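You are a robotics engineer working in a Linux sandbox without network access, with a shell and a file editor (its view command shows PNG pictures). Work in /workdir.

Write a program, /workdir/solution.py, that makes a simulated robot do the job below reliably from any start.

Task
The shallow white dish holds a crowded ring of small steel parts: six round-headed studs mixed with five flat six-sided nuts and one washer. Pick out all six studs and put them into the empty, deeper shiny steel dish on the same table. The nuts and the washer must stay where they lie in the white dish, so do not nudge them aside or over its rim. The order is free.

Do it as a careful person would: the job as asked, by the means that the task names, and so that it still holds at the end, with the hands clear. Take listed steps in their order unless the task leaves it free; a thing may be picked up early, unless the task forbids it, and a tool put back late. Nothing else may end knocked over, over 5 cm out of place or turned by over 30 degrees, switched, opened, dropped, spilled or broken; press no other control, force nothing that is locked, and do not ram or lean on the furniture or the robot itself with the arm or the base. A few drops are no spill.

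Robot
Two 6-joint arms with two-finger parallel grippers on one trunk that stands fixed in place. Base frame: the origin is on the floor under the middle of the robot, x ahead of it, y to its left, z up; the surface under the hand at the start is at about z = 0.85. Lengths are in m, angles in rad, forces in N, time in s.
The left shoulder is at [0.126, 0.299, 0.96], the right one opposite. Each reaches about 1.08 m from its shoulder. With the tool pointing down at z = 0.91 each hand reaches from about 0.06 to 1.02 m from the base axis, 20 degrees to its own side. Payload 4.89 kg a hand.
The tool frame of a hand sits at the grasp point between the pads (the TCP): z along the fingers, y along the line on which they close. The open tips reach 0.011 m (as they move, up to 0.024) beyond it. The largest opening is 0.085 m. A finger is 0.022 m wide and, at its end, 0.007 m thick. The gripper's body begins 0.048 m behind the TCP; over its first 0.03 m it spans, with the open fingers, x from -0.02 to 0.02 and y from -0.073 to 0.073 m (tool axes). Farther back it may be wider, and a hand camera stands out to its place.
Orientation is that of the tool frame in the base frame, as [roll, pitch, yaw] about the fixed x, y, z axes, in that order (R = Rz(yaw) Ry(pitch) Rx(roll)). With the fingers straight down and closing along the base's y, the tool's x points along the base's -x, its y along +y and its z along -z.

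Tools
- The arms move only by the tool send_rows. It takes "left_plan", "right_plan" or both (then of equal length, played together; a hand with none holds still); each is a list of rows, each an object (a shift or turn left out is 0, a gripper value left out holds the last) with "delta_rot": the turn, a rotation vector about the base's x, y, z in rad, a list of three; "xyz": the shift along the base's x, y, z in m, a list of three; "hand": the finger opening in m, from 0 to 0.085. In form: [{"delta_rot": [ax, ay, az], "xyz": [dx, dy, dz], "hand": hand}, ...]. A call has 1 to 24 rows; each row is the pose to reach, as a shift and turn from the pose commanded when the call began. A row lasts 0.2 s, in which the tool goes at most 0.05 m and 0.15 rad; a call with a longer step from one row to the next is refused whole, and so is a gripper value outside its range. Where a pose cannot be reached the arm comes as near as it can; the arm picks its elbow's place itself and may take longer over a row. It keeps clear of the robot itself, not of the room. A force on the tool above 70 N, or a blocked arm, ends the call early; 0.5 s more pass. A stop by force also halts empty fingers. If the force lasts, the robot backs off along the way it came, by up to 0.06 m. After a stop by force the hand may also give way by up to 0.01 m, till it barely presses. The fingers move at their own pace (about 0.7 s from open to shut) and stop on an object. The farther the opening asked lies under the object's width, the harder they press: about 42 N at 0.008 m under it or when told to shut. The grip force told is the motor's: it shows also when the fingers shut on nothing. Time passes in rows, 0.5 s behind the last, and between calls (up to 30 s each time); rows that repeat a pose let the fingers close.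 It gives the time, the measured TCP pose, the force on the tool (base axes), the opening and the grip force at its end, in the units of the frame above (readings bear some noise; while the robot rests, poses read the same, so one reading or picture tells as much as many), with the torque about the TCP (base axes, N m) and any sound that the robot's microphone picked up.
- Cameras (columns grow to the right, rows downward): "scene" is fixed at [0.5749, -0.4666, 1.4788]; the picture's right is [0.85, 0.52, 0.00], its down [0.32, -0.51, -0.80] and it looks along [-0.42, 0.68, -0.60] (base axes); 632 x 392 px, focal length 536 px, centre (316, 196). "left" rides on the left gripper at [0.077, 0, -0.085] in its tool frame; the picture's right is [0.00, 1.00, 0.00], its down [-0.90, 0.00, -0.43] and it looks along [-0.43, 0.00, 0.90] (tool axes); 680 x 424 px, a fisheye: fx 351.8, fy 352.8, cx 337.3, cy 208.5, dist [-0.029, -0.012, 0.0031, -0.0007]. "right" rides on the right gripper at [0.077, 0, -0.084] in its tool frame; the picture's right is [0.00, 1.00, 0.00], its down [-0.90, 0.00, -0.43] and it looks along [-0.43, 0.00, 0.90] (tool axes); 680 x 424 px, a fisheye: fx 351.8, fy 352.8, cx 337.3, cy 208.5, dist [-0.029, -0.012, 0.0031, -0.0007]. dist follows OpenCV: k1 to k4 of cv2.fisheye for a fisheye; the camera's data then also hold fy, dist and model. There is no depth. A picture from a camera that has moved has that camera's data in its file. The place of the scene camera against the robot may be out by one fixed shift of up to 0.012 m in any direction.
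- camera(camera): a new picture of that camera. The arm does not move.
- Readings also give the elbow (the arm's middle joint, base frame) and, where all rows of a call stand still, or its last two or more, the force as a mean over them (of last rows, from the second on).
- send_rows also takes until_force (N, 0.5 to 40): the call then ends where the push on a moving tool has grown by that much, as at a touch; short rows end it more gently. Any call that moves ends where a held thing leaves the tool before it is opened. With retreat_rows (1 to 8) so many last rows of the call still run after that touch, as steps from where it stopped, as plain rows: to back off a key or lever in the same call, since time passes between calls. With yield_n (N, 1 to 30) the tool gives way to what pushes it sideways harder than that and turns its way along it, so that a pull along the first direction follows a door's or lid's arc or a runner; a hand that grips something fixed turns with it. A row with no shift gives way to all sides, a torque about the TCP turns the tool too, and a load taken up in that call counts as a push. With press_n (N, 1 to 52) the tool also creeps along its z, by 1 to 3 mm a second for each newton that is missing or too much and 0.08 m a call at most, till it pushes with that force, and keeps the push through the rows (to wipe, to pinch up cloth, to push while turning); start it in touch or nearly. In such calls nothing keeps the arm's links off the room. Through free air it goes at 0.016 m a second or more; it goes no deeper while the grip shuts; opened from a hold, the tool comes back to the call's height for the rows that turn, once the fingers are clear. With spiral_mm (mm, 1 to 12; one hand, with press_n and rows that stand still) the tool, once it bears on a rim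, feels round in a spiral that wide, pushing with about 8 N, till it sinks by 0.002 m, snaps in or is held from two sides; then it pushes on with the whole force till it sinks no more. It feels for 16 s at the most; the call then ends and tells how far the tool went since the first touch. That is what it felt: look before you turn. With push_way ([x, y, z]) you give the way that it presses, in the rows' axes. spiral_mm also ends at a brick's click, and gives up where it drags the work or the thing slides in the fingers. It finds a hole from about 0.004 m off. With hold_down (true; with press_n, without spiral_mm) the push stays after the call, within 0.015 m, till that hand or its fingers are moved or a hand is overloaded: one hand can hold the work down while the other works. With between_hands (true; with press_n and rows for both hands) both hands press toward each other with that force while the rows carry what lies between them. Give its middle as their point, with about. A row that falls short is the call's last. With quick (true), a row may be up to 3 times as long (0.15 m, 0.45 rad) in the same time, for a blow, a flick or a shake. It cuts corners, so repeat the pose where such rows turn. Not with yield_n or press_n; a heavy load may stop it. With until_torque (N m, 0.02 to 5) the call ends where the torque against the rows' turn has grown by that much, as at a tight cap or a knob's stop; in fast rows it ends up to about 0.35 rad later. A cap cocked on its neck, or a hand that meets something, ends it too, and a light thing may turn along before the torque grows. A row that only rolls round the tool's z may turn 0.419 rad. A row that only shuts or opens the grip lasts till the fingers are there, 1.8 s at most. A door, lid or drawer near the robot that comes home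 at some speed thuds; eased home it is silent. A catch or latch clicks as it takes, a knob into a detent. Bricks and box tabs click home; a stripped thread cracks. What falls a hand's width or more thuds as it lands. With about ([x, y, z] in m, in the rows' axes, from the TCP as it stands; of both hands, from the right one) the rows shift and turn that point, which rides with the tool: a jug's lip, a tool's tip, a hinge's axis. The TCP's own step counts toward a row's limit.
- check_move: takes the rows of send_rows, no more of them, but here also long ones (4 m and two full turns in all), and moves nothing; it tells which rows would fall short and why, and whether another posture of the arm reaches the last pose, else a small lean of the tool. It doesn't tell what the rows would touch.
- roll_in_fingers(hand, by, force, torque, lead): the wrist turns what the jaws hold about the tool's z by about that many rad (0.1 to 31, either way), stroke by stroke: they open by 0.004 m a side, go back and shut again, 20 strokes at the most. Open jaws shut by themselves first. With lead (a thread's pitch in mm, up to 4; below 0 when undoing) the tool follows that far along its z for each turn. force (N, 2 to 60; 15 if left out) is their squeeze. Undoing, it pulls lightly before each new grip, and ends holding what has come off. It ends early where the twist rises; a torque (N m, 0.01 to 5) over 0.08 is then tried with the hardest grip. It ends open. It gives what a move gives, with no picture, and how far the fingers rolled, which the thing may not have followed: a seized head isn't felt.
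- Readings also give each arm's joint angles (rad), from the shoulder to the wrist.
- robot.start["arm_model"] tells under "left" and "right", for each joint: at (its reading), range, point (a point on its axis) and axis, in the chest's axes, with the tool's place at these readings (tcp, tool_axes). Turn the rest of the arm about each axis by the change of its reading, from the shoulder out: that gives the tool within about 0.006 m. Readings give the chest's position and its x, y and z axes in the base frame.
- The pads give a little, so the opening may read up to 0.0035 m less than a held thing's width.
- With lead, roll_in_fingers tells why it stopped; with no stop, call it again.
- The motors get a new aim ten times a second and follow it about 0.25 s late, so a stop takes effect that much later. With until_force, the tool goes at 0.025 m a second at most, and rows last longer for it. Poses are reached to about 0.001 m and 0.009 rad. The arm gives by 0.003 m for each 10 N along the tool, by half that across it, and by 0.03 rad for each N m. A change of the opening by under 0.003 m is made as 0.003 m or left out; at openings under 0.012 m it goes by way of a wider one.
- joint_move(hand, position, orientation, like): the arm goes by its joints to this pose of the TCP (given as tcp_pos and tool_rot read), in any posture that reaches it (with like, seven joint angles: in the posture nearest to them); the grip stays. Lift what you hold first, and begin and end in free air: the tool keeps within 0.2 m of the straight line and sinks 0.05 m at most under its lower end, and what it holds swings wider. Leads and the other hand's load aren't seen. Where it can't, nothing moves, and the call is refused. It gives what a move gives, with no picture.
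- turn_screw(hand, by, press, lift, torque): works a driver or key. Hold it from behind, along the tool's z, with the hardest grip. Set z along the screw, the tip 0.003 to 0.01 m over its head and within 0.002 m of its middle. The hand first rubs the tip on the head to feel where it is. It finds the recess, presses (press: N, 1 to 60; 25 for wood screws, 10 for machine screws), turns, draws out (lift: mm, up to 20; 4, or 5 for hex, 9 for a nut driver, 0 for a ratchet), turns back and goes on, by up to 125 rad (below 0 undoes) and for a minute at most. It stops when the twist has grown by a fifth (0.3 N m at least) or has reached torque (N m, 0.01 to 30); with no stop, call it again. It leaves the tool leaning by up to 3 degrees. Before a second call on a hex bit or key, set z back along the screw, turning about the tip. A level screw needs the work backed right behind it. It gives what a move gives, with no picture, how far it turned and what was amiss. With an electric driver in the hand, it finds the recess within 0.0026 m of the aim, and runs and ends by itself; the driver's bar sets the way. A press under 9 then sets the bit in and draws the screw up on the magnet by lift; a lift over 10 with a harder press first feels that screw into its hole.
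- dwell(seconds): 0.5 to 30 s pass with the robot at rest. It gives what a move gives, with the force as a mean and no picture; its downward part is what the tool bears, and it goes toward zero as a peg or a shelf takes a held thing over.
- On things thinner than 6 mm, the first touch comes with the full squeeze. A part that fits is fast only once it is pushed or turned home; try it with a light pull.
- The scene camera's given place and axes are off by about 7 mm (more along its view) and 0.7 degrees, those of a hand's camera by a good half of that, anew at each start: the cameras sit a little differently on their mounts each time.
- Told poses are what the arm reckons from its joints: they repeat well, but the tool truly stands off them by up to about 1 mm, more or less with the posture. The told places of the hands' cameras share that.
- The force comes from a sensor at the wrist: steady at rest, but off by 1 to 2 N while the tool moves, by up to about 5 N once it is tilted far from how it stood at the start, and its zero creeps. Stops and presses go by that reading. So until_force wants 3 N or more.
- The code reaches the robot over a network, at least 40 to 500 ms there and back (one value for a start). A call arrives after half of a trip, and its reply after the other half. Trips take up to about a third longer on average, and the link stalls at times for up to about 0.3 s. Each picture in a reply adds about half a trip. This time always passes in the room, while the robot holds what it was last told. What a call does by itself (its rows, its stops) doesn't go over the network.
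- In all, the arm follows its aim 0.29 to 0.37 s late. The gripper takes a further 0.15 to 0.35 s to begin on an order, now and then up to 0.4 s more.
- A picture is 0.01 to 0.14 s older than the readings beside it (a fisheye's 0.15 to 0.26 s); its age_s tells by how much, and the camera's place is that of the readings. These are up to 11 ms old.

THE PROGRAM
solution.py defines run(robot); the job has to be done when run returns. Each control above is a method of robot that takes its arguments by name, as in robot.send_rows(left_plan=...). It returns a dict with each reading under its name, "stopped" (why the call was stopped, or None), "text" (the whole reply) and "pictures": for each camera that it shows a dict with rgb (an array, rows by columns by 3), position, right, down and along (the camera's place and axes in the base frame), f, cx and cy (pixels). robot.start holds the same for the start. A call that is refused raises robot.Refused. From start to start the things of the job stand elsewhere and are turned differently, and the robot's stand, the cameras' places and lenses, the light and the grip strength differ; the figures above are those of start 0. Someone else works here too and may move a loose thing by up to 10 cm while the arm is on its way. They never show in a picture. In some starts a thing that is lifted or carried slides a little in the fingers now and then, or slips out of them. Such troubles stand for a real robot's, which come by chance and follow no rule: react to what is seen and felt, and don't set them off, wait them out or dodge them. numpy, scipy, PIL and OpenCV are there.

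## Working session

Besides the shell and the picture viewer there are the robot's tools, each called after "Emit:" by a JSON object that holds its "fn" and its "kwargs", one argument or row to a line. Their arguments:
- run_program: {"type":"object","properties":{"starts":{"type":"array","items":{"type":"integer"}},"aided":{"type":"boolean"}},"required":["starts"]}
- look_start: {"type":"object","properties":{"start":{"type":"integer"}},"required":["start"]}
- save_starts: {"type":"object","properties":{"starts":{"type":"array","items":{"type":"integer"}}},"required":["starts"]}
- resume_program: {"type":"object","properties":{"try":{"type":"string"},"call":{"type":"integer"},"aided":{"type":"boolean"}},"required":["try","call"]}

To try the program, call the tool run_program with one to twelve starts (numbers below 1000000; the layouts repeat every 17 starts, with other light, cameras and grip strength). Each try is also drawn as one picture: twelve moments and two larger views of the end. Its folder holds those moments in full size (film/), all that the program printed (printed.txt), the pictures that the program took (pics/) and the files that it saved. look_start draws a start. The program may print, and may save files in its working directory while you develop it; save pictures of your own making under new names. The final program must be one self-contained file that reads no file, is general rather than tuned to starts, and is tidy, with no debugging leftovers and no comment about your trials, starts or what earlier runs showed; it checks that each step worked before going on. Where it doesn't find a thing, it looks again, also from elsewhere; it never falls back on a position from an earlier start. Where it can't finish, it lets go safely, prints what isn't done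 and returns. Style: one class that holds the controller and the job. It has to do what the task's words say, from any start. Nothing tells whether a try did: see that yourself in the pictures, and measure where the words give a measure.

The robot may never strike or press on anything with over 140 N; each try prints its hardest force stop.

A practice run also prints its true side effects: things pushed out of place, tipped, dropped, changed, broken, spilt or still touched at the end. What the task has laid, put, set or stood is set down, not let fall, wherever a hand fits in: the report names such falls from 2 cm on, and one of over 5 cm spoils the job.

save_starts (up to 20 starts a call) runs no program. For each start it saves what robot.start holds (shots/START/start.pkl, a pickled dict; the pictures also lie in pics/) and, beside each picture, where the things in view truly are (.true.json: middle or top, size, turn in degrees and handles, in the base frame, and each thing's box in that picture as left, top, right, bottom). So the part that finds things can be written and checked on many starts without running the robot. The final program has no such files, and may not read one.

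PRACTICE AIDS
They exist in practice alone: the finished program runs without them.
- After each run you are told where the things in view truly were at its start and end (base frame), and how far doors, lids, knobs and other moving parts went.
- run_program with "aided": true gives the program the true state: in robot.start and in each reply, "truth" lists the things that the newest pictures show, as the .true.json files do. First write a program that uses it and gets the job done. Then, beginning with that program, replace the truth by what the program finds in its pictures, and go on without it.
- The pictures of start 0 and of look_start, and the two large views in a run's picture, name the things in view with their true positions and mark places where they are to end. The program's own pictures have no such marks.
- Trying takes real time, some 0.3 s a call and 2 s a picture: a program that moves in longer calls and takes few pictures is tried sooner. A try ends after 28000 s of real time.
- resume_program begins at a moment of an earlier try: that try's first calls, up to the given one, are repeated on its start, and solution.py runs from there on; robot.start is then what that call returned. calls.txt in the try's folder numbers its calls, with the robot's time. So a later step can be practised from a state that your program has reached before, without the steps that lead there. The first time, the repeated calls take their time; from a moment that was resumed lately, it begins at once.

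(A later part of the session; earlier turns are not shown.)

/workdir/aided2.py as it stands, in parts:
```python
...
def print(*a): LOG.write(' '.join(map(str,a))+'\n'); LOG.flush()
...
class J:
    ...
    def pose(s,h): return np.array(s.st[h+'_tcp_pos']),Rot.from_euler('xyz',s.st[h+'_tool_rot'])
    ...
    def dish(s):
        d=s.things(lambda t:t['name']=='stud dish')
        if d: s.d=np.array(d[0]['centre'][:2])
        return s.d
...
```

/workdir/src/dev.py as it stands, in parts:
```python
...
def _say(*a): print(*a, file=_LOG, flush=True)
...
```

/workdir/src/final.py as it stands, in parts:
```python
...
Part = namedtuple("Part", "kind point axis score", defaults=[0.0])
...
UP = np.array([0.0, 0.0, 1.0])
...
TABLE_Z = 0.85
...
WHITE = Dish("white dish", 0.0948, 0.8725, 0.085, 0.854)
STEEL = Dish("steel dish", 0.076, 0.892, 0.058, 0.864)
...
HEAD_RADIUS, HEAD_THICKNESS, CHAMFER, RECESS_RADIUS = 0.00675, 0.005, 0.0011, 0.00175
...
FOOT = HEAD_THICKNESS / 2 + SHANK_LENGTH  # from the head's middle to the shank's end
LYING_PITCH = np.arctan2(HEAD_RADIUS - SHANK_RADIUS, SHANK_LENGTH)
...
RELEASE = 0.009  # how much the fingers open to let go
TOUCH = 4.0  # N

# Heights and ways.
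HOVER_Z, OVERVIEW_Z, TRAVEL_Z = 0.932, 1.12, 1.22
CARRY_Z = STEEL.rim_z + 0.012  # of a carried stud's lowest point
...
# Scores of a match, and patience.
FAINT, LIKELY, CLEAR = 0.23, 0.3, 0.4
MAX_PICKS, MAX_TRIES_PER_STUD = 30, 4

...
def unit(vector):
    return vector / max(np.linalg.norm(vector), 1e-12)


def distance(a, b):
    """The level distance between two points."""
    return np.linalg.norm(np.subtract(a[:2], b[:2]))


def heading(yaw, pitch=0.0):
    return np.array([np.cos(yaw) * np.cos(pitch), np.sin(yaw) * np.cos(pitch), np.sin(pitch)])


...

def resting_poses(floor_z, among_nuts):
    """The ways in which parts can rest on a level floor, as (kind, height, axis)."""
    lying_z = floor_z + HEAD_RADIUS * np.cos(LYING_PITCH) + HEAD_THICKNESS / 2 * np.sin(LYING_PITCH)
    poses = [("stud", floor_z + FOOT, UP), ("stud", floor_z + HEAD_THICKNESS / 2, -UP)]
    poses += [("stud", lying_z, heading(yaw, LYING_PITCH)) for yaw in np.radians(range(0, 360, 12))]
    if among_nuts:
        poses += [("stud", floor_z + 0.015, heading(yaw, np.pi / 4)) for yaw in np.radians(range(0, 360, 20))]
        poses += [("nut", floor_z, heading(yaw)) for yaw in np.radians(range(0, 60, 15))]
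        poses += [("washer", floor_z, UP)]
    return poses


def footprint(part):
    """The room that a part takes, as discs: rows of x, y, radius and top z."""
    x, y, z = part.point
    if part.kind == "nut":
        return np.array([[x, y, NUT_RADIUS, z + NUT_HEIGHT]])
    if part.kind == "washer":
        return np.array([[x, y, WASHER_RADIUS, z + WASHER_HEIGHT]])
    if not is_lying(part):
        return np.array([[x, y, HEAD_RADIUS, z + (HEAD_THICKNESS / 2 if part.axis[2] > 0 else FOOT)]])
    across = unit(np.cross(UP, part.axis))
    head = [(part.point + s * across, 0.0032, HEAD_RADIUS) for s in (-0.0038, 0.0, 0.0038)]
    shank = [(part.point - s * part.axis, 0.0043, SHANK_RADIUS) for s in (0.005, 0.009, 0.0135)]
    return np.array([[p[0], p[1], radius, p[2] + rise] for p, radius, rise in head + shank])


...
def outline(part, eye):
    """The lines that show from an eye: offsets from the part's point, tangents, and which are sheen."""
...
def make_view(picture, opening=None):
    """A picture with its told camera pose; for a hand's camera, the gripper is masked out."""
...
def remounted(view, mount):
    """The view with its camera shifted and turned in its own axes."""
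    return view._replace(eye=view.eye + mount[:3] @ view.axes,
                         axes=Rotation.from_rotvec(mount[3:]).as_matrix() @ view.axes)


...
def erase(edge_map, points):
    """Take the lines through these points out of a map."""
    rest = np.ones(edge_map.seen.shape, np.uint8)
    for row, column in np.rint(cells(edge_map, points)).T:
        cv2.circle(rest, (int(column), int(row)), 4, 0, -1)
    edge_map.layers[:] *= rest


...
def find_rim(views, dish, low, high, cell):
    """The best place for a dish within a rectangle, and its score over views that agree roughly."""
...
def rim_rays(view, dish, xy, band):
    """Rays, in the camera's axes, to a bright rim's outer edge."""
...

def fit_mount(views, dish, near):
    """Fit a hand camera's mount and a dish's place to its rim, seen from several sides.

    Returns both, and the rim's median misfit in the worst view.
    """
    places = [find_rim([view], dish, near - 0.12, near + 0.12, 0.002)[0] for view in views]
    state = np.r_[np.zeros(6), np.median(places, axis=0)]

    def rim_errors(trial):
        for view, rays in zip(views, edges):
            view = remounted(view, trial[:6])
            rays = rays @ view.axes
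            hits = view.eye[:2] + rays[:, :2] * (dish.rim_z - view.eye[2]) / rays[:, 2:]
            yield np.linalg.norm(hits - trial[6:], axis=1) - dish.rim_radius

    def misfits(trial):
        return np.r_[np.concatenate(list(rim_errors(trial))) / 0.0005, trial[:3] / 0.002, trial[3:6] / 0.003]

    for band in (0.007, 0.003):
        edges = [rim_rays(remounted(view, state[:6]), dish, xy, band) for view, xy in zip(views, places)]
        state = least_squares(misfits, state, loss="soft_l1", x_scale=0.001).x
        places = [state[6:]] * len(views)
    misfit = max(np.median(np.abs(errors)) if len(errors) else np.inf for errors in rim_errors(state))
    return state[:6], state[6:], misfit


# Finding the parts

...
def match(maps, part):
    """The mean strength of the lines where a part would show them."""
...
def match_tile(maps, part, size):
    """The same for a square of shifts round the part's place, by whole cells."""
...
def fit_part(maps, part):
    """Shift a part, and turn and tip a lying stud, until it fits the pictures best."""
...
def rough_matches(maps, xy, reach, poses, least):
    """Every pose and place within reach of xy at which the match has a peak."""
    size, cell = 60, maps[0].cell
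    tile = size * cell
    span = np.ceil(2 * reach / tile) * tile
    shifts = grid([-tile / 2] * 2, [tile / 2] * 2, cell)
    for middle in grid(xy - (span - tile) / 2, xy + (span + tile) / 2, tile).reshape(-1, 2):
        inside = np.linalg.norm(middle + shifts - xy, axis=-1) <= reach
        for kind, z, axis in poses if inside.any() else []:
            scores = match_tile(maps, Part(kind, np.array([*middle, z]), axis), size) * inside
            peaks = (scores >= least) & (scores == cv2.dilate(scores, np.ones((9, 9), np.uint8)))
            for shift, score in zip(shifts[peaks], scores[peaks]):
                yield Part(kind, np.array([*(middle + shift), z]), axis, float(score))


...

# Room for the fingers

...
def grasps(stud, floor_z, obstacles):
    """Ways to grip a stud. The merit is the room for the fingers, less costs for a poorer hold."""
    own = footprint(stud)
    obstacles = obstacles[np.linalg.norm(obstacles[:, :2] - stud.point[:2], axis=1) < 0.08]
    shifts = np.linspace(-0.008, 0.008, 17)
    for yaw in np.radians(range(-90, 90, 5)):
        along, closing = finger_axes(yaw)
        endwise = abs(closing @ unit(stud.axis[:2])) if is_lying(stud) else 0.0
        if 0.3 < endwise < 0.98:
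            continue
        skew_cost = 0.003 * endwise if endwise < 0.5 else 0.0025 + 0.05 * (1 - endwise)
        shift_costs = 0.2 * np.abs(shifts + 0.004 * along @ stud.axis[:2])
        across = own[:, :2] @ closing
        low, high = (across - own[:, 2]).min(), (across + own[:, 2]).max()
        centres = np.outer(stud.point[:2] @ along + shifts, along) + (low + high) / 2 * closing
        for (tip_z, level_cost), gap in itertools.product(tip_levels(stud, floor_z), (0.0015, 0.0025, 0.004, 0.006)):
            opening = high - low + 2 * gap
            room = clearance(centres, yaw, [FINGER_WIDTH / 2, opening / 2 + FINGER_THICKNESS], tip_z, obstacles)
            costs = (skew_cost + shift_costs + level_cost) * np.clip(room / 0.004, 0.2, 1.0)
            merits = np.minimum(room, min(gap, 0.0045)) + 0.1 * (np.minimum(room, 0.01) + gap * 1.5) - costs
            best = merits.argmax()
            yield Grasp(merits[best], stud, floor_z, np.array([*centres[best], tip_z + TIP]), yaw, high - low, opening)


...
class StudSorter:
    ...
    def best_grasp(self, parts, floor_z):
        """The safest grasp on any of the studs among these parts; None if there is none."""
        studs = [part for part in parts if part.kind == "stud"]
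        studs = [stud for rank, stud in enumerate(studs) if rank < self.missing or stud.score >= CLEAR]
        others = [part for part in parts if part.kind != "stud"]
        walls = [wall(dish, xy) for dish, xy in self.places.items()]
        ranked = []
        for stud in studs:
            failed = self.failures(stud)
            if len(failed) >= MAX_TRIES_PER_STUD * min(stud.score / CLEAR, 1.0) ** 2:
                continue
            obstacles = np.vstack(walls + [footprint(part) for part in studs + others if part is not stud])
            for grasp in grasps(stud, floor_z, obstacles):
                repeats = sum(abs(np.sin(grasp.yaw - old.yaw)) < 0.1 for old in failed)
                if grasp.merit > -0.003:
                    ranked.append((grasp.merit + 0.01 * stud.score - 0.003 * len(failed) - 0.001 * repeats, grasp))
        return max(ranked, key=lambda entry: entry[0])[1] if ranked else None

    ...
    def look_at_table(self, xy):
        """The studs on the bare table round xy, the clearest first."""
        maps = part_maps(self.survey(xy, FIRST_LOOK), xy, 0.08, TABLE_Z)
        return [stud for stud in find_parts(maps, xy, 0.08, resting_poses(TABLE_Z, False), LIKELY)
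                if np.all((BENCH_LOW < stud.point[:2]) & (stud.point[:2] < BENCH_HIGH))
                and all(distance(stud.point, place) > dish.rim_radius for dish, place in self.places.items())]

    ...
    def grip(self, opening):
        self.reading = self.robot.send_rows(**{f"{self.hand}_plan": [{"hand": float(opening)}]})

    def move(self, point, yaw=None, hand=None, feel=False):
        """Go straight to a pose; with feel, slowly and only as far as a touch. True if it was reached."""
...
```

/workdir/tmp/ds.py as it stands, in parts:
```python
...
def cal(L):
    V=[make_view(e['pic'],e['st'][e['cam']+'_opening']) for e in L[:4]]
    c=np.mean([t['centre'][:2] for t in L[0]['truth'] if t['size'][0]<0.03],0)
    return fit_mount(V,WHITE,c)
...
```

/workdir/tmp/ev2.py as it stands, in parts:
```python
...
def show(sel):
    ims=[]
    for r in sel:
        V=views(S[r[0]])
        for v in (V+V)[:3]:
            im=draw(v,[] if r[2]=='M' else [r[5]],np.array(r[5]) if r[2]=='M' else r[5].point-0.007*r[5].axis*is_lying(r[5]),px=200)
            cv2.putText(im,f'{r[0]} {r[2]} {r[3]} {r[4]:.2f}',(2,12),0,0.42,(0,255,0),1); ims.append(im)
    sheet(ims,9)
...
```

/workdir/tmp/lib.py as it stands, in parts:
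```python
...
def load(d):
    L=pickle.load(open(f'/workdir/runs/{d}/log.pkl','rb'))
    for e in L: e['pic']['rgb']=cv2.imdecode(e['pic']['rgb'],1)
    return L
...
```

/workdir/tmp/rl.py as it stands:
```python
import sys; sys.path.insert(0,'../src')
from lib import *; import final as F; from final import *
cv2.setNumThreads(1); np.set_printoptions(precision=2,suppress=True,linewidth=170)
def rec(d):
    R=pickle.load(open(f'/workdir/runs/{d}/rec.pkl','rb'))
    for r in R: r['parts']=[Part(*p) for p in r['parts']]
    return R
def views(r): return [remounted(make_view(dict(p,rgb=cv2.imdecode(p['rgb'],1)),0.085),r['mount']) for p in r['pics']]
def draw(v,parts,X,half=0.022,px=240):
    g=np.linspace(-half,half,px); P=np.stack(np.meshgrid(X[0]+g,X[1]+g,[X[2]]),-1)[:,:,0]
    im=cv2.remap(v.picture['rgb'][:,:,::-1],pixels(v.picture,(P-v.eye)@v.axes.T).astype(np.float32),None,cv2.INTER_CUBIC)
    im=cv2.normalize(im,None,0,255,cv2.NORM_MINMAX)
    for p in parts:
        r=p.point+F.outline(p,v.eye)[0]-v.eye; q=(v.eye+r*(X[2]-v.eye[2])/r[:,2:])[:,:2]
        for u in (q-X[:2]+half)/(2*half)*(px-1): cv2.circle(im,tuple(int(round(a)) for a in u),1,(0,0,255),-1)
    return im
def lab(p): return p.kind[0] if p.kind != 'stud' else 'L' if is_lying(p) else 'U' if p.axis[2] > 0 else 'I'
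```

View /workdir/tmp/z.png

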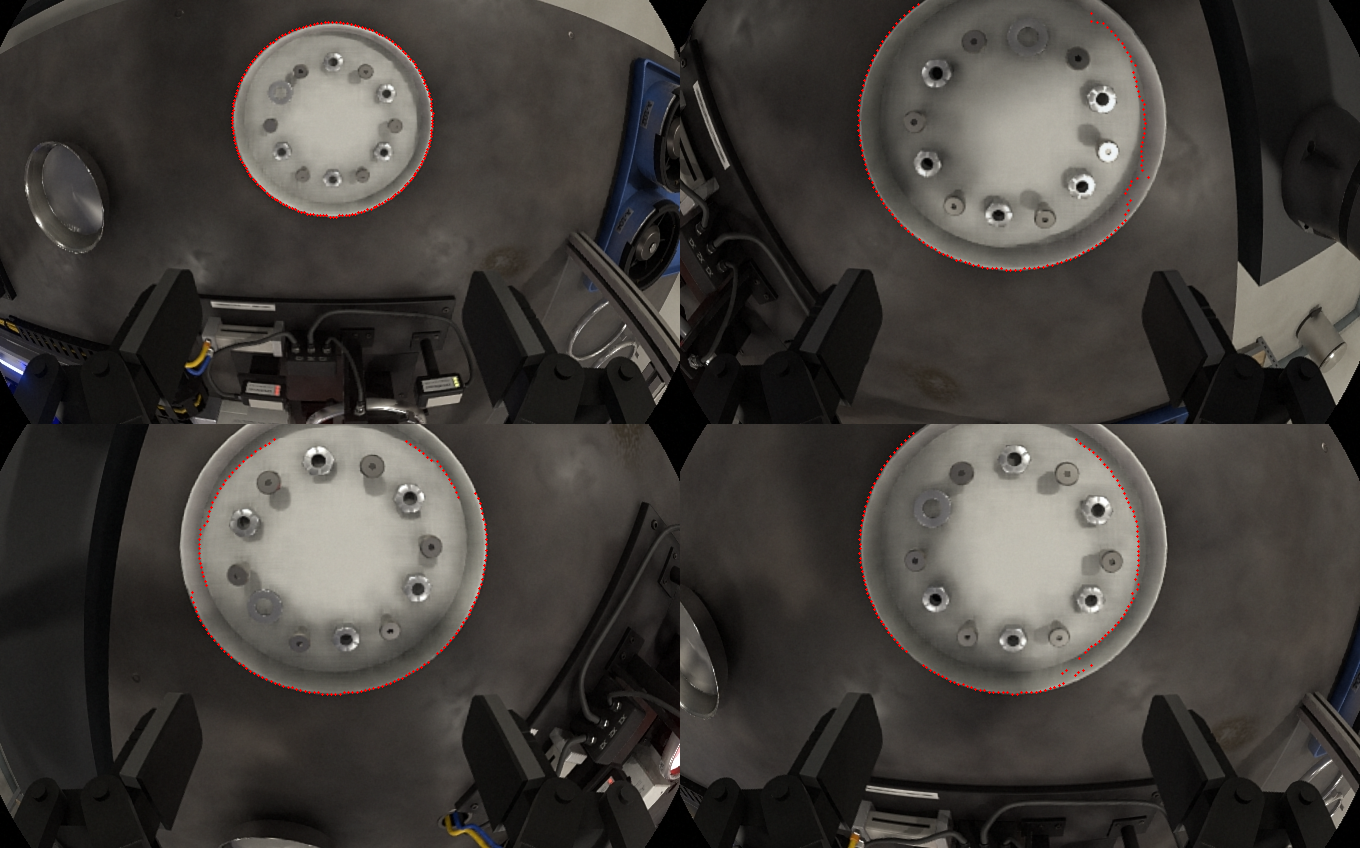

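```bash
cd /workdir && python - <<'E'
s=open('src/final.py').read()
a=s.index('def fit_mount'); b=s.index('# Finding the parts')
s=s[:a]+'''def fit_mount(views, dish, near):
    """Fit a hand camera's mount and a dish's place to its rim, seen from several sides.

    Returns both, and the rim's median misfit in the worst view.
    """
    state = np.r_[np.zeros(6), find_rim(views[:1], dish, near - 0.12, near + 0.12, 0.002)[0]]

    def rim_errors(trial):
        for view, rays in zip(views, edges):
            view = remounted(view, trial[:6])
            rays = rays @ view.axes
            hits = view.eye[:2] + rays[:, :2] * (dish.rim_z - view.eye[2]) / rays[:, 2:]
            yield np.linalg.norm(hits - trial[6:], axis=1) - dish.rim_radius

    def misfits(trial):
        errors = np.concatenate(list(rim_errors(trial))) / 0.0005
        return np.r_[errors / (1 + errors ** 2) ** 0.25, trial[:6] / MOUNT_PLAY]

    for band in (0.03, 0.02, 0.01, 0.005, 0.003):
        edges = [rim_rays(remounted(view, state[:6]), dish, state[6:], band) for view in views]
        state = least_squares(misfits, state, x_scale=0.001).x
    misfit = max(np.median(np.abs(errors)) if len(errors) else np.inf for errors in rim_errors(state))
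    return state[:6], state[6:], misfit


'''+s[b:]
s=s.replace('''TOUCH = 4.0  # N
''','''TOUCH = 4.0  # N
MOUNT_PLAY = np.array([0.003, 0.003, 0.006, 0.004, 0.004, 0.003])  # a camera's usual shift and turn
''')
open('src/final.py','w').write(s)
E
cd tmp && export OMP_NUM_THREADS=1 OPENBLAS_NUM_THREADS=1 && cat > t.py <<'E'
from ds import *
from multiprocessing import Pool
def one(d):
    rng=np.random.default_rng(1)
    L=load(d); m,xy,r=cal(L); c=np.mean([t['centre'][:2] for t in L[0]['truth'] if t['size'][0]<0.03],0)
    V=[remounted(make_view(e['pic'],0.085),m) for e in L[:4]]
    out=[]
    for k in range(8):
        e=rng.normal(size=6)*[0.006,0.006,0.014,0.01,0.01,0.003]
        m2,xy2,r2=fit_mount([remounted(v,-e) for v in V],WHITE,c+rng.normal(size=2)*0.02)
        out.append((distance(xy2,xy)*1e3,r2*1e3))
    return f'{d} {m*1e3} {(xy-c)*1e3} {r*1e3:.2f} worst {np.max(out,0)}'
with Pool(2) as p: print('\n'.join(p.map(one,[f'004_start{i}' for i in range(6)]+[f'005_start{i}' for i in(6,7,8,9,10,11,18,30)],1)))
import ev2
rows=[r for r in pickle.load(open('rows.pkl','rb')) if r[0] not in(10,11)]
Fa=sorted([r for r in rows if r[2]=='F' and r[3]!='w'],key=lambda r:-r[4])[:6]
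T=sorted([r for r in rows if r[2]=='T' and r[3]=='L'],key=lambda r:r[4])[:9]
ev2.show(Fa+T)
E
time python t.py
```

```text
004_start0 [-1.93 -2.66 -3.66  4.   -2.06 -0.54] [-0.01  0.79] 0.20 worst [0.03 0.21]
004_start1 [ 1.8   3.77 -1.1   2.05  8.21  0.2 ] [-0.02  0.1 ] 0.21 worst [0.01 0.21]
004_start2 [ 0.04  0.6   0.23 -4.    2.09 -1.05] [-0.24  0.16] 0.20 worst [0.02 0.21]
004_start3 [ 3.33  3.32  6.04  4.85 -2.02 -0.79] [-0.4   0.95] 0.20 worst [0.02 0.2 ]
004_start4 [ 0.9   0.79  6.28  7.04 -3.08 -0.35] [-0.54 -0.43] 0.20 worst [0.02 0.23]
004_start5 [ -1.07   0.42  15.07  10.76 -15.74  -1.53] [-0.27  0.01] 0.20 worst [0.03 0.21]
005_start6 [-0.47  1.45  2.32 -1.65 -1.64 -0.17] [-0.94 -0.82] 0.21 worst [0.02 0.22]
005_start7 [-0.62  3.74 -2.1   6.37 -3.62 -1.4 ] [-0.13  0.54] 0.20 worst [0.02 0.22]
005_start8 [ -1.01  -6.23 -10.13   3.79   0.63  -0.32] [-0.26  0.46] 0.22 worst [0.03 0.22]
005_start9 [ 1.12  3.59 -0.43 -0.71 -1.73 -0.74] [ 0.03 -0.17] 0.21 worst [0.02 0.24]
005_start10 [ 2.66 -1.99  3.08 -5.13 -5.38 -1.37] [0.44 0.43] 0.20 worst [0.02 0.21]
005_start11 [-3.47 -1.05 -2.22 -8.01 -8.79 -1.16] [-0.07  0.25] 0.21 worst [0.03 0.21]
005_start18 [ 2.02 -1.36 -2.15  2.07  1.98 -0.22] [-1.11  0.2 ] 0.20 worst [0.01 0.21]
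005_start30 [ 3.19 -2.09  0.36  7.4   0.47  0.28] [ 0.51 -0.9 ] 0.23 worst [0.03 0.23]
real	0m12.037s
user	0m21.533s
sys	0m0.387s
```

View /workdir/tmp/z.png

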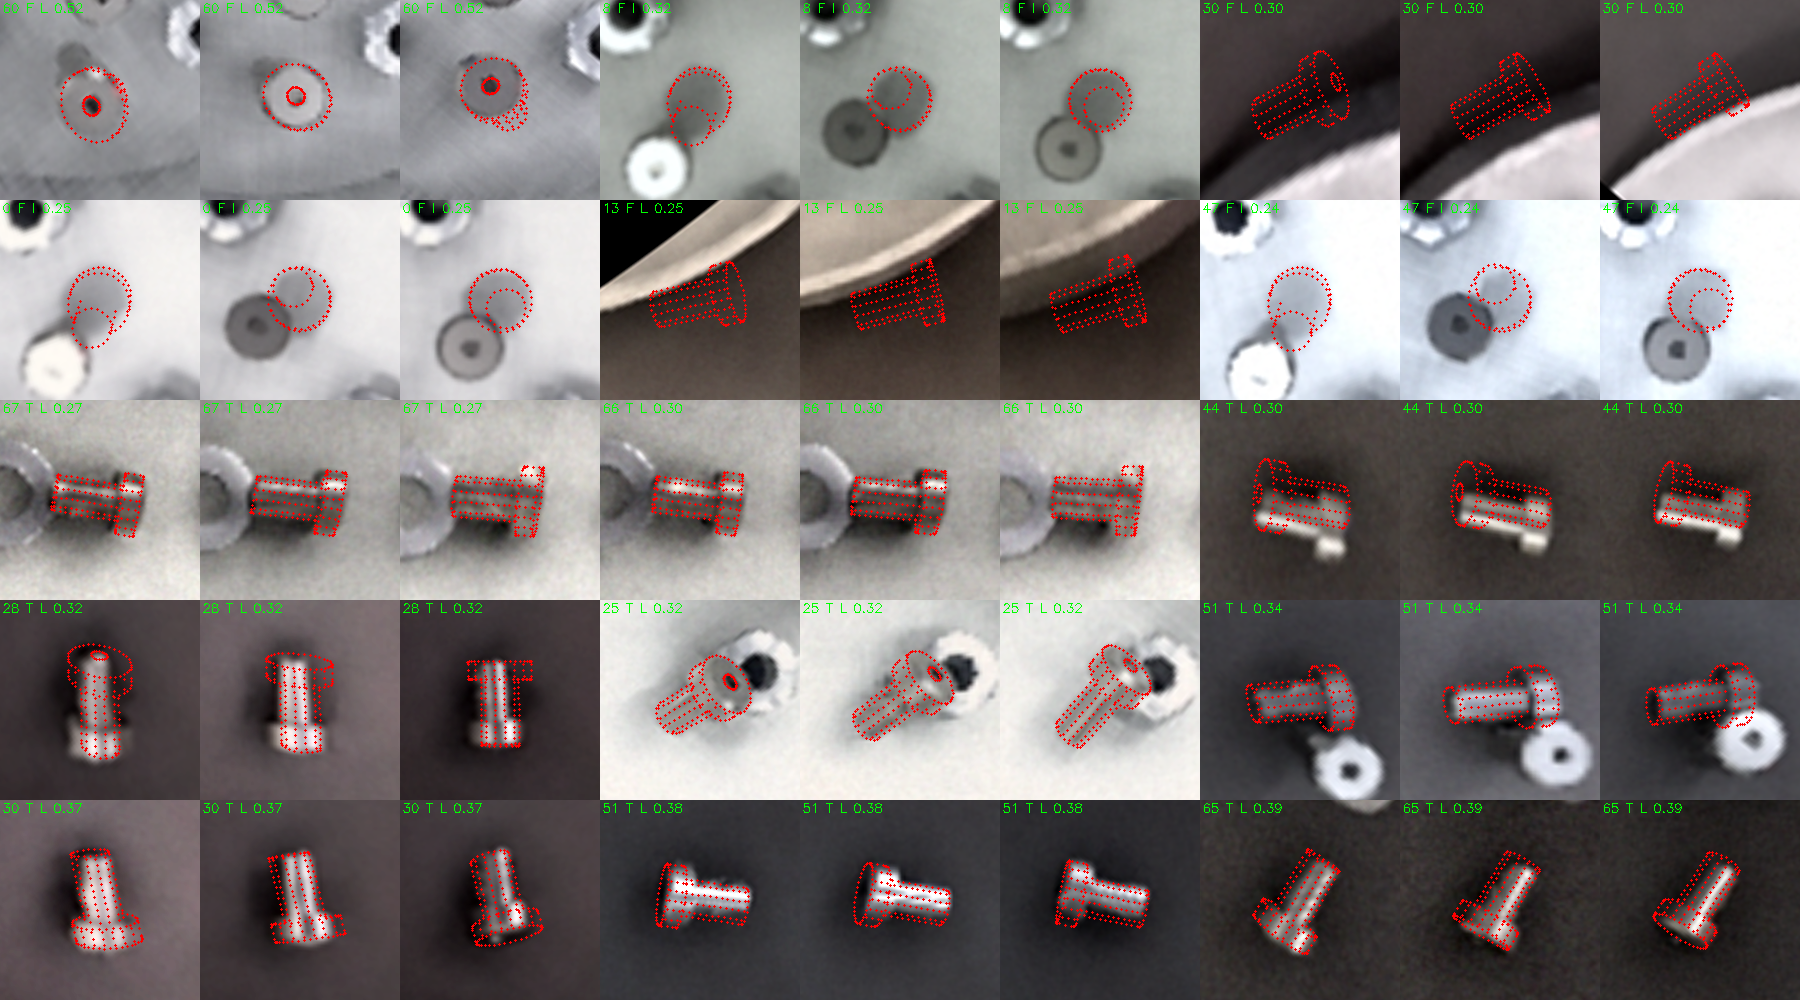

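```bash
cd /workdir && python - <<'E'
s=open('src/final.py').read()
a=s.index('def resting_poses'); b=s.index('def footprint')
s=s[:a]+'''def resting_poses(floor_z, among_nuts):
    """The ways in which parts can rest on a level floor: upright, upside down, lying or leaning."""
    lying = HEAD_RADIUS * np.cos(LYING_PITCH) + HEAD_THICKNESS / 2 * np.sin(LYING_PITCH)
    poses = [("stud", FOOT, UP), ("stud", HEAD_THICKNESS / 2, -UP)]
    poses += [("stud", lying, heading(yaw, LYING_PITCH)) for yaw in np.radians(range(0, 360, 12))]
    if among_nuts:
        poses += [("stud", 0.015, heading(yaw, np.pi / 4)) for yaw in np.radians(range(0, 360, 20))]
        poses += [("nut", 0.0, heading(yaw)) for yaw in np.radians(range(0, 60, 15))]
        poses += [("washer", 0.0, UP)]
    return [Part(kind, (floor_z + height) * UP, axis) for kind, height, axis in poses]


'''+s[b:]
a=s.index('        for kind, z, axis in poses if inside'); b=s.index('# Room for the fingers')
s=s[:a]+'''        for pose in poses if inside.any() else []:
            point = np.array([*middle, pose.point[2]])
            scores = match_tile(maps, pose._replace(point=point), size) * inside
            peaks = (scores >= least) & (scores == cv2.dilate(scores, np.ones((9, 9), np.uint8)))
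            for shift, score in zip(shifts[peaks], scores[peaks]):
                yield pose._replace(point=point + [*shift, 0.0], score=float(score))


def take_parts(maps, xy, reach, poses, least):
    """Fit parts one by one, the best match first. Each uses up its lines in the maps."""
    rough = 0.85 * least
    queue = [(-part.score, number, part) for number, part in enumerate(rough_matches(maps, xy, reach, poses, rough))]
    heapq.heapify(queue)
    parts = []
    while queue:
        _, number, candidate = heapq.heappop(queue)
        score = match(maps, candidate)
        if score < rough:
            continue
        if queue and score < -queue[0][0]:
            heapq.heappush(queue, (-score, number, candidate))
            continue
        part = fit_part(maps, candidate)
        if part.score >= least:
            parts.append(part)
            for edge_map in maps:
                erase(edge_map, part.point + outline(part, edge_map.eye)[0])
    return parts


def find_parts(maps, xy, reach, poses, least):
    """The parts within reach of xy, the clearest first. Clear upright ones claim their lines first."""
    upright = [pose for pose in poses if pose.kind != "stud" or pose.axis[2] > 0.99]
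    parts = take_parts(maps, xy, reach, upright, CLEAR) + take_parts(maps, xy, reach, poses, least)
    return sorted(parts, key=lambda part: -part.score)


'''+s[b:]
s=s.replace('shifts + 0.004 * along @ stud.axis[:2]','shifts + 0.006 * along @ stud.axis[:2]')
s=s.replace('if len(failed) >= MAX_TRIES_PER_STUD * min(stud.score / CLEAR, 1.0) ** 2:','if len(failed) >= (TRIES_IF_CLEAR if stud.score >= CLEAR else TRIES_IF_FAINT):')
s=s.replace('MAX_PICKS, MAX_TRIES_PER_STUD = 30, 4','MAX_PICKS, TRIES_IF_CLEAR, TRIES_IF_FAINT = 30, 5, 3')
s=s.replace('find_parts(maps, xy, 0.08, resting_poses(TABLE_Z, False), LIKELY)','find_parts(maps, xy, 0.08, resting_poses(TABLE_Z, False), LIKELY)')
s=s.replace('FAINT, LIKELY, CLEAR = 0.23, 0.3, 0.4','FAINT, LIKELY, CLEAR = 0.23, 0.27, 0.4')
open('src/final.py','w').write(s)
E
cat > src/inject.py <<'E'


class Inject(Dev):
    """Drops studs on purpose, to practise recovery."""
    drops = 0; calls = 0
    def deliver(self):
        rng = self.__dict__.setdefault('rng', np.random.default_rng(int(self.robot.start['left_tcp_pos'][0] * 1e5)))
        g = self.held; h = g.point[2] - g.floor_z + CARRY_Z
        if self.drops < 4 and (self.lifted % 2 == 0):
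            mode = ['lift', 'way', 'early', 'way'][self.drops]; self.drops += 1
            if mode == 'lift': self.move([*g.point[:2], g.point[2] + rng.uniform(0.02, 0.05)])
            else:
                self.move([*g.point[:2], h]); d = self.places[STEEL] - g.point[:2]
                self.move([*(g.point[:2] + (d * rng.uniform(0.35, 0.9) if mode == 'way' else unit(d) * rng.uniform(0.015, 0.06))), h], g.yaw)
            self.grip(g.width + 0.012); self.grip(0.0); _say('DROP', mode, self.position)
        super().deliver()
    def keep(self, tag, xy, P):
        r = super().keep(tag, xy, P)
        if self.truth: _say('     true', ' '.join(f"{t['name'].split()[-1][0]}{t['tilt']}({t['centre'][0]*1e3:.0f},{t['centre'][1]*1e3:.0f},{t['centre'][2]*1e3:.0f})" for t in self.truth if 'size' in t and t['size'][0] < 0.03 and t['name'].endswith('stud') and (t['tilt'] > 5 or t['centre'][2] < 0.862)))
        return r
def run(robot):
    try: Inject(robot).run()
    finally: pickle.dump(_REC, open('rec.pkl', 'wb'))
E
cat src/final.py src/dev.py src/inject.py > solution.py && python -c "import solution" && rm -f dev.txt
```

```text
(no output)
```

Emit:
{"fn": "run_program", "kwargs": {
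  "starts": [5,12,13,14,15,16],
  "aided": true
}}

```text
start 5: the program ran to its end; ended at 2763 s after 993 calls; force stops 0; side effects: none; picture: runs/007_start5/film.png
truly, at the start (base frame, m): steel stud middle [0.38, 0.207, 0.864], turned -90.0 degrees; stud dish middle [0.445, -0.069, 0.871], turned -83.0 degrees; steel stud middle [0.43, 0.236, 0.864], turned -90.0 degrees; steel stud middle [0.43, 0.294, 0.864], turned -90.0 degrees; spare stud middle [0.38, 0.323, 0.864], turned -90.0 degrees; spare stud middle [0.33, 0.294, 0.864], turned -90.0 degrees; spare stud middle [0.33, 0.236, 0.864], turned -90.0 degrees; nut middle [0.409, 0.215, 0.858], turned -90.0 degrees; nut middle [0.438, 0.265, 0.858], turned -90.0 degrees; nut middle [0.409, 0.315, 0.858], turned -90.0 degrees; nut middle [0.351, 0.315, 0.858], turned -90.0 degrees; nut middle [0.322, 0.265, 0.858], turned -90.0 degrees; washer middle [0.351, 0.215, 0.855], turned -90.0 degrees; weighing dish middle [0.38, 0.265, 0.861], turned -90.0 degrees; round part middle [0.349, 0.741, 0.884], turned -150.0 degrees; round part middle [0.516, 0.741, 0.884], turned -160.0 degrees
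truly, at the end (base frame, m): steel stud middle [0.39, 0.163, 0.86], turned -88.0 degrees; stud dish middle [0.449, -0.068, 0.871], turned -81.0 degrees; steel stud middle [0.447, -0.03, 0.874], turned -56.0 degrees; steel stud middle [0.468, -0.047, 0.874], turned -79.0 degrees; spare stud middle [0.43, -0.066, 0.874], turned -148.0 degrees; spare stud middle [0.457, -0.095, 0.874], turned -143.0 degrees; spare stud middle [0.484, -0.068, 0.874], turned -35.0 degrees; nut middle [0.409, 0.215, 0.858], turned -90.0 degrees; nut middle [0.438, 0.265, 0.858], turned -90.0 degrees; nut middle [0.409, 0.315, 0.858], turned -90.0 degrees; nut middle [0.351, 0.315, 0.858], turned -90.0 degrees; nut middle [0.322, 0.265, 0.858], turned -90.0 degrees; washer middle [0.351, 0.215, 0.855], turned -90.0 degrees; weighing dish middle [0.38, 0.265, 0.861], turned -90.0 degrees
truly, parts that move: gauge button slides from 0 (shut) to 4 (open) mm: -0 at the start, -0 to -0 on the way, -0 at the end; fourth chain link turns from -4 (shut) to 46 (open) degrees: 45.6 at the start, 45.6 to 45.6 on the way, 45.6 at the end; first chain link turns from -4 (shut) to 46 (open) degrees: 1.5 at the start, 1.5 to 1.5 on the way, 1.5 at the end; ninth chain link turns from -4 (shut) to 46 (open) degrees: 0 at the start, 0 to 0 on the way, 0 at the end; eighth chain link turns from -4 (shut) to 46 (open) degrees: 0 at the start, 0 to 0 on the way, 0 at the end; tenth chain link turns from -4 (shut) to 46 (open) degrees: 0 at the start, 0 to 0 on the way, 0 at the end; second chain link turns from -4 (shut) to 46 (open) degrees: -1.7 at the start, -1.7 to -1.7 on the way, -1.7 at the end; third chain link turns from -4 (shut) to 46 (open) degrees: 44.4 at the start, 44.4 to 44.4 on the way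, 44.4 at the end
Stopped early: too many picks came to nothing
Not done: 1 of the 6 studs not seen in the steel dish.

start 12: the program ran to its end; ended at 1970 s after 677 calls; force stops 0; side effects: none; picture: runs/007_start12/film.png
truly, at the start (base frame, m): steel stud middle [0.324, 0.092, 0.864], turned -90.0 degrees; stud dish middle [0.375, -0.053, 0.871], turned 175.0 degrees; steel stud middle [0.374, 0.121, 0.864], turned -90.0 degrees; steel stud middle [0.374, 0.179, 0.864], turned -90.0 degrees; spare stud middle [0.324, 0.208, 0.864], turned -90.0 degrees; spare stud middle [0.274, 0.179, 0.864], turned -90.0 degrees; spare stud middle [0.274, 0.121, 0.864], turned -90.0 degrees; nut middle [0.353, 0.1, 0.858], turned -90.0 degrees; nut middle [0.382, 0.15, 0.858], turned -90.0 degrees; nut middle [0.353, 0.2, 0.858], turned -90.0 degrees; nut middle [0.295, 0.2, 0.858], turned -90.0 degrees; nut middle [0.266, 0.15, 0.858], turned -90.0 degrees; washer middle [0.295, 0.1, 0.855], turned -90.0 degrees; first chain link middle [0.774, -0.015, 0.933], turned to 1.5 degrees (shut -4.0, open 46.0); second chain link middle [0.774, 0.015, 0.933], turned to -1.7 degrees (shut -4.0, open 46.0); weighing dish middle [0.324, 0.15, 0.861], turned -90.0 degrees
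truly, at the end (base frame, m): steel stud middle [0.385, -0.081, 0.874], turned -140.0 degrees; stud dish middle [0.375, -0.053, 0.871], turned 175.0 degrees; steel stud middle [0.343, -0.073, 0.87], turned 133.0 degrees; steel stud middle [0.369, -0.044, 0.874], turned -36.0 degrees; spare stud middle [0.371, -0.027, 0.874], turned -102.0 degrees; spare stud middle [0.411, -0.053, 0.874], turned -149.0 degrees; spare stud middle [0.396, -0.031, 0.874], turned -116.0 degrees; nut middle [0.353, 0.1, 0.858], turned -90.0 degrees; nut middle [0.382, 0.15, 0.858], turned -90.0 degrees; nut middle [0.353, 0.2, 0.858], turned -90.0 degrees; nut middle [0.295, 0.2, 0.858], turned -90.0 degrees; nut middle [0.266, 0.15, 0.858], turned -90.0 degrees; washer middle [0.295, 0.1, 0.855], turned -90.0 degrees; weighing dish middle [0.324, 0.15, 0.861], turned -90.0 degrees
truly, parts that move: first chain link turns from -4 (shut) to 46 (open) degrees: 1.5 at the start, 1.5 to 1.5 on the way, 1.5 at the end; second chain link turns from -4 (shut) to 46 (open) degrees: -1.7 at the start, -1.7 to -1.7 on the way, -1.7 at the end; gauge button slides from 0 (shut) to 4 (open) mm: -0 at the start, -0 to -0 on the way, -0 at the end; left cupboard door turns from 0 (shut) to 110 (open) degrees: 0 at the start, 0 to 0 on the way, 0 at the end; eighth chain link turns from -4 (shut) to 46 (open) degrees: 0 at the start, 0 to 0 on the way, 0 at the end; ninth chain link turns from -4 (shut) to 46 (open) degrees: 0 at the start, 0 to 0 on the way, 0 at the end; seventh chain link turns from -4 (shut) to 46 (open) degrees: -0 at the start, -0 to -0 on the way, -0 at the end; fourth chain link turns from -4 (shut) to 46 (open) degrees: 45.6 at the start, 45.6 to 45.6 on the way, 45.6 at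 the end
All 6 studs are in the steel dish.

start 13: the program ran to its end; ended at 3968 s after 1343 calls; force stops 0; side effects: none; picture: runs/007_start13/film.png
truly, at the start (base frame, m): steel stud middle [0.38, 0.183, 0.864], turned -90.0 degrees; stud dish middle [0.294, -0.227, 0.871], turned -167.0 degrees; steel stud middle [0.43, 0.212, 0.864], turned -90.0 degrees; steel stud middle [0.43, 0.27, 0.864], turned -90.0 degrees; spare stud middle [0.38, 0.299, 0.864], turned -90.0 degrees; spare stud middle [0.33, 0.27, 0.864], turned -90.0 degrees; spare stud middle [0.33, 0.212, 0.864], turned -90.0 degrees; nut middle [0.409, 0.191, 0.858], turned -90.0 degrees; nut middle [0.438, 0.241, 0.858], turned -90.0 degrees; nut middle [0.409, 0.291, 0.858], turned -90.0 degrees; nut middle [0.351, 0.291, 0.858], turned -90.0 degrees; nut middle [0.322, 0.241, 0.858], turned -90.0 degrees; washer middle [0.351, 0.191, 0.855], turned -90.0 degrees; second chain link middle [0.774, -0.035, 0.933], turned to -1.7 degrees (shut -4.0, open 46.0); third chain link middle [0.774, -0.009, 0.923], turned to 44.4 degrees (shut -4.0, open 46.0); first chain link middle [0.774, -0.065, 0.933], turned to 1.5 degrees (shut -4.0, open 46.0)
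truly, at the end (base frame, m): steel stud middle [0.37, 0.133, 0.86], turned -90.0 degrees; stud dish middle [0.294, -0.227, 0.871], turned -167.0 degrees; steel stud middle [0.342, -0.219, 0.874], turned 56.0 degrees; steel stud middle [0.275, -0.228, 0.874], turned -31.0 degrees; spare stud middle [0.304, -0.204, 0.874], turned -90.0 degrees; spare stud middle [0.301, -0.255, 0.874], turned 8.0 degrees; spare stud middle [0.329, -0.228, 0.874], turned -31.0 degrees; nut middle [0.409, 0.191, 0.858], turned -90.0 degrees; nut middle [0.438, 0.241, 0.858], turned -90.0 degrees; nut middle [0.409, 0.291, 0.858], turned -90.0 degrees; nut middle [0.351, 0.291, 0.858], turned -90.0 degrees; nut middle [0.322, 0.241, 0.858], turned -90.0 degrees; washer middle [0.351, 0.191, 0.855], turned -90.0 degrees
truly, parts that move: second chain link turns from -4 (shut) to 46 (open) degrees: -1.7 at the start, -1.7 to -1.7 on the way, -1.7 at the end; third chain link turns from -4 (shut) to 46 (open) degrees: 44.4 at the start, 44.4 to 44.4 on the way, 44.4 at the end; first chain link turns from -4 (shut) to 46 (open) degrees: 1.5 at the start, 1.5 to 1.5 on the way, 1.5 at the end; eleventh chain link turns from -4 (shut) to 46 (open) degrees: -0 at the start, -0 to -0 on the way, -0 at the end; fourth chain link turns from -4 (shut) to 46 (open) degrees: 45.6 at the start, 45.6 to 45.6 on the way, 45.6 at the end; tenth chain link turns from -4 (shut) to 46 (open) degrees: 0 at the start, 0 to 0 on the way, 0 at the end; ninth chain link turns from -4 (shut) to 46 (open) degrees: 0 at the start, 0 to 0 on the way, 0 at the end; twelfth chain link turns from -4 (shut) to 46 (open) degrees: -0 at the start, -0 to -0 on the way, -0 at the end
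Stopped early: too many picks came to nothing
Not done: 3 of the 6 studs not seen in the steel dish.

start 14: the program ran to its end; ended at 3364 s after 1201 calls; force stops 0; side effects: none; picture: runs/007_start14/film.png
truly, at the start (base frame, m): steel stud middle [0.428, 0.042, 0.864], turned -90.0 degrees; stud dish middle [0.339, -0.126, 0.871], turned 98.0 degrees; steel stud middle [0.478, 0.071, 0.864], turned -90.0 degrees; steel stud middle [0.478, 0.129, 0.864], turned -90.0 degrees; spare stud middle [0.428, 0.158, 0.864], turned -90.0 degrees; spare stud middle [0.378, 0.129, 0.864], turned -90.0 degrees; spare stud middle [0.378, 0.071, 0.864], turned -90.0 degrees; nut middle [0.457, 0.05, 0.858], turned -90.0 degrees; nut middle [0.486, 0.1, 0.858], turned -90.0 degrees; nut middle [0.457, 0.15, 0.858], turned -90.0 degrees; nut middle [0.399, 0.15, 0.858], turned -90.0 degrees; nut middle [0.37, 0.1, 0.858], turned -90.0 degrees; washer middle [0.399, 0.05, 0.855], turned -90.0 degrees; first chain link middle [0.774, -0.065, 0.933], turned to 1.5 degrees (shut -4.0, open 46.0); second chain link middle [0.774, -0.035, 0.933], turned to -1.7 degrees (shut -4.0, open 46.0); third chain link middle [0.774, -0.009, 0.923], turned to 44.4 degrees (shut -4.0, open 46.0)
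truly, at the end (base frame, m): steel stud middle [0.406, -0.026, 0.856], turned -117.0 degrees; stud dish middle [0.344, -0.125, 0.871], turned 96.0 degrees; steel stud middle [0.354, -0.153, 0.874], turned -151.0 degrees; steel stud middle [0.328, -0.149, 0.874], turned -38.0 degrees; spare stud middle [0.374, 0.027, 0.878], turned -118.0 degrees; spare stud middle [0.381, -0.128, 0.874], turned -141.0 degrees; spare stud middle [0.357, -0.103, 0.874], turned -61.0 degrees; nut middle [0.457, 0.05, 0.858], turned -90.0 degrees; nut middle [0.486, 0.1, 0.858], turned -90.0 degrees; nut middle [0.457, 0.15, 0.858], turned -90.0 degrees; nut middle [0.399, 0.15, 0.858], turned -90.0 degrees; nut middle [0.37, 0.1, 0.858], turned -90.0 degrees; washer middle [0.399, 0.05, 0.855], turned -90.0 degrees; weighing dish middle [0.428, 0.1, 0.861], turned -90.0 degrees
truly, parts that move: first chain link turns from -4 (shut) to 46 (open) degrees: 1.5 at the start, 1.5 to 1.5 on the way, 1.5 at the end; second chain link turns from -4 (shut) to 46 (open) degrees: -1.7 at the start, -1.7 to -1.7 on the way, -1.7 at the end; third chain link turns from -4 (shut) to 46 (open) degrees: 44.4 at the start, 44.4 to 44.4 on the way, 44.4 at the end; left stake button slides from 0 (shut) to 4 (open) mm: -0 at the start, -0 to -0 on the way, -0 at the end; fourth chain link turns from -4 (shut) to 46 (open) degrees: 45.6 at the start, 45.6 to 45.6 on the way, 45.6 at the end; fifth chain link turns from -4 (shut) to 46 (open) degrees: 45.6 at the start, 45.6 to 45.6 on the way, 45.6 at the end; ninth chain link turns from -4 (shut) to 46 (open) degrees: 0 at the start, 0 to 0 on the way, 0 at the end; tenth chain link turns from -4 (shut) to 46 (open) degrees: 0 at the start, 0 to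 0 on the way, 0 at the end
Stopped early: too many picks came to nothing
Not done: 2 of the 6 studs not seen in the steel dish.

start 15: the program ran to its end; ended at 6032 s after 2159 calls; force stops 0; side effects: none; picture: runs/007_start15/film.png
truly, at the start (base frame, m): steel stud middle [0.43, -0.047, 0.864], turned -90.0 degrees; stud dish middle [0.481, -0.266, 0.871], turned 131.0 degrees; steel stud middle [0.48, -0.018, 0.864], turned -90.0 degrees; steel stud middle [0.48, 0.04, 0.864], turned -90.0 degrees; spare stud middle [0.43, 0.069, 0.864], turned -90.0 degrees; spare stud middle [0.38, 0.04, 0.864], turned -90.0 degrees; spare stud middle [0.38, -0.018, 0.864], turned -90.0 degrees; nut middle [0.459, -0.039, 0.858], turned -90.0 degrees; nut middle [0.488, 0.011, 0.858], turned -90.0 degrees; nut middle [0.459, 0.061, 0.858], turned -90.0 degrees; nut middle [0.401, 0.061, 0.858], turned -90.0 degrees; nut middle [0.372, 0.011, 0.858], turned -90.0 degrees; washer middle [0.401, -0.039, 0.855], turned -90.0 degrees; weighing dish middle [0.43, 0.011, 0.861], turned -90.0 degrees; bezel ring middle [0.822, 0.312, 0.961], turned -90.0 degrees; third chain link middle [0.824, 0.041, 0.923], turned to 44.4 degrees (shut -4.0, open 46.0)
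truly, at the end (base frame, m): steel stud middle [0.426, -0.046, 0.864], turned -92.0 degrees; stud dish middle [0.481, -0.266, 0.871], turned 131.0 degrees; steel stud middle [0.493, -0.242, 0.874], turned -148.0 degrees; steel stud middle [0.466, -0.29, 0.874], turned -51.0 degrees; spare stud middle [0.493, -0.29, 0.874], turned -90.0 degrees; spare stud middle [0.423, -0.063, 0.86], turned 5.0 degrees; spare stud middle [0.518, -0.266, 0.874], turned -31.0 degrees; nut middle [0.457, -0.038, 0.858], turned -91.0 degrees; nut middle [0.486, 0.011, 0.858], turned -91.0 degrees; nut middle [0.458, 0.062, 0.858], turned -92.0 degrees; nut middle [0.4, 0.063, 0.858], turned -92.0 degrees; nut middle [0.37, 0.013, 0.858], turned -91.0 degrees; washer middle [0.399, -0.038, 0.855], turned -91.0 degrees; weighing dish middle [0.427, 0.013, 0.861], turned -92.0 degrees; first chain link middle [0.824, -0.015, 0.933], turned to 1.5 degrees (shut -4.0, open 46.0); second chain link middle [0.824, 0.015, 0.933], turned to -1.7 degrees (shut -4.0, open 46.0)
truly, parts that move: third chain link turns from -4 (shut) to 46 (open) degrees: 44.4 at the start, 44.4 to 44.4 on the way, 44.4 at the end; last chain link turns from -4 (shut) to 46 (open) degrees: -0 at the start, -0 to -0 on the way, -0 at the end; twelfth chain link turns from -4 (shut) to 46 (open) degrees: -0 at the start, -0 to -0 on the way, -0 at the end; eleventh chain link turns from -4 (shut) to 46 (open) degrees: -0 at the start, -0 to -0 on the way, -0 at the end; second chain link turns from -4 (shut) to 46 (open) degrees: -1.7 at the start, -1.7 to -1.7 on the way, -1.7 at the end; first chain link turns from -4 (shut) to 46 (open) degrees: 1.5 at the start, 1.5 to 1.5 on the way, 1.5 at the end; seventh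 chain link turns from -4 (shut) to 46 (open) degrees: -0 at the start, -0 to -0 on the way, -0 at the end; eighth chain link turns from -4 (shut) to 46 (open) degrees: 0 at the start, 0 to 0 on the way, 0 at the end
Stopped early: too many picks came to nothing
Not done: 2 of the 6 studs not seen in the steel dish.

start 16: the program ran to its end; ended at 3744 s after 1283 calls; force stops 0; side effects: none; picture: runs/007_start16/film.png
truly, at the start (base frame, m): steel stud middle [0.43, -0.096, 0.864], turned -90.0 degrees; stud dish middle [0.454, -0.494, 0.871], turned 64.0 degrees; steel stud middle [0.48, -0.067, 0.864], turned -90.0 degrees; steel stud middle [0.48, -0.009, 0.864], turned -90.0 degrees; spare stud middle [0.43, 0.02, 0.864], turned -90.0 degrees; spare stud middle [0.38, -0.009, 0.864], turned -90.0 degrees; spare stud middle [0.38, -0.067, 0.864], turned -90.0 degrees; nut middle [0.459, -0.088, 0.858], turned -90.0 degrees; nut middle [0.488, -0.038, 0.858], turned -90.0 degrees; nut middle [0.459, 0.012, 0.858], turned -90.0 degrees; nut middle [0.401, 0.012, 0.858], turned -90.0 degrees; nut middle [0.372, -0.038, 0.858], turned -90.0 degrees; washer middle [0.401, -0.088, 0.855], turned -90.0 degrees; weighing dish middle [0.43, -0.038, 0.861], turned -90.0 degrees; last chain link middle [0.824, -0.245, 0.861], turned to -0.0 degrees (shut -4.0, open 46.0); twelfth chain link middle [0.824, -0.215, 0.861], turned to -0.0 degrees (shut -4.0, open 46.0)
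truly, at the end (base frame, m): steel stud middle [0.477, -0.516, 0.874], turned -45.0 degrees; stud dish middle [0.454, -0.494, 0.871], turned 64.0 degrees; steel stud middle [0.442, -0.521, 0.874], turned -31.0 degrees; steel stud middle [0.467, -0.28, 0.856], turned -103.0 degrees; spare stud middle [0.463, -0.48, 0.874], turned -90.0 degrees; spare stud middle [0.49, -0.493, 0.874], turned -149.0 degrees; spare stud middle [0.441, -0.4, 0.856], turned 176.0 degrees; nut middle [0.459, -0.088, 0.858], turned -90.0 degrees; nut middle [0.488, -0.038, 0.858], turned -90.0 degrees; nut middle [0.459, 0.012, 0.858], turned -90.0 degrees; nut middle [0.401, 0.012, 0.858], turned -90.0 degrees; nut middle [0.372, -0.038, 0.858], turned -90.0 degrees; washer middle [0.401, -0.088, 0.855], turned -90.0 degrees; weighing dish middle [0.43, -0.038, 0.861], turned -90.0 degrees; first chain link middle [0.824, -0.065, 0.933], turned to 1.5 degrees (shut -4.0, open 46.0); second chain link middle [0.824, -0.035, 0.933], turned to -1.7 degrees (shut -4.0, open 46.0)
truly, parts that move: last chain link turns from -4 (shut) to 46 (open) degrees: -0 at the start, -0 to -0 on the way, -0 at the end; twelfth chain link turns from -4 (shut) to 46 (open) degrees: -0 at the start, -0 to -0 on the way, -0 at the end; swing clamp turns from 0 (shut) to 90 (open) degrees: 0 at the start, 0 to 0 on the way, 0 at the end; first chain link turns from -4 (shut) to 46 (open) degrees: 1.5 at the start, 1.5 to 1.5 on the way, 1.5 at the end; second chain link turns from -4 (shut) to 46 (open) degrees: -1.7 at the start, -1.7 to -1.7 on the way, -1.7 at the end; third chain link turns from -4 (shut) to 46 (open) degrees: 44.4 at the start, 44.4 to 44.4 on the way, 44.4 at the end; fifth chain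 link turns from -4 (shut) to 46 (open) degrees: 45.6 at the start, 45.6 to 45.6 on the way, 45.6 at the end; fourth chain link turns from -4 (shut) to 46 (open) degrees: 45.6 at the start, 45.6 to 45.6 on the way, 45.6 at the end
Stopped early: too many picks came to nothing
Not done: 2 of the 6 studs not seen in the steel dish.
```

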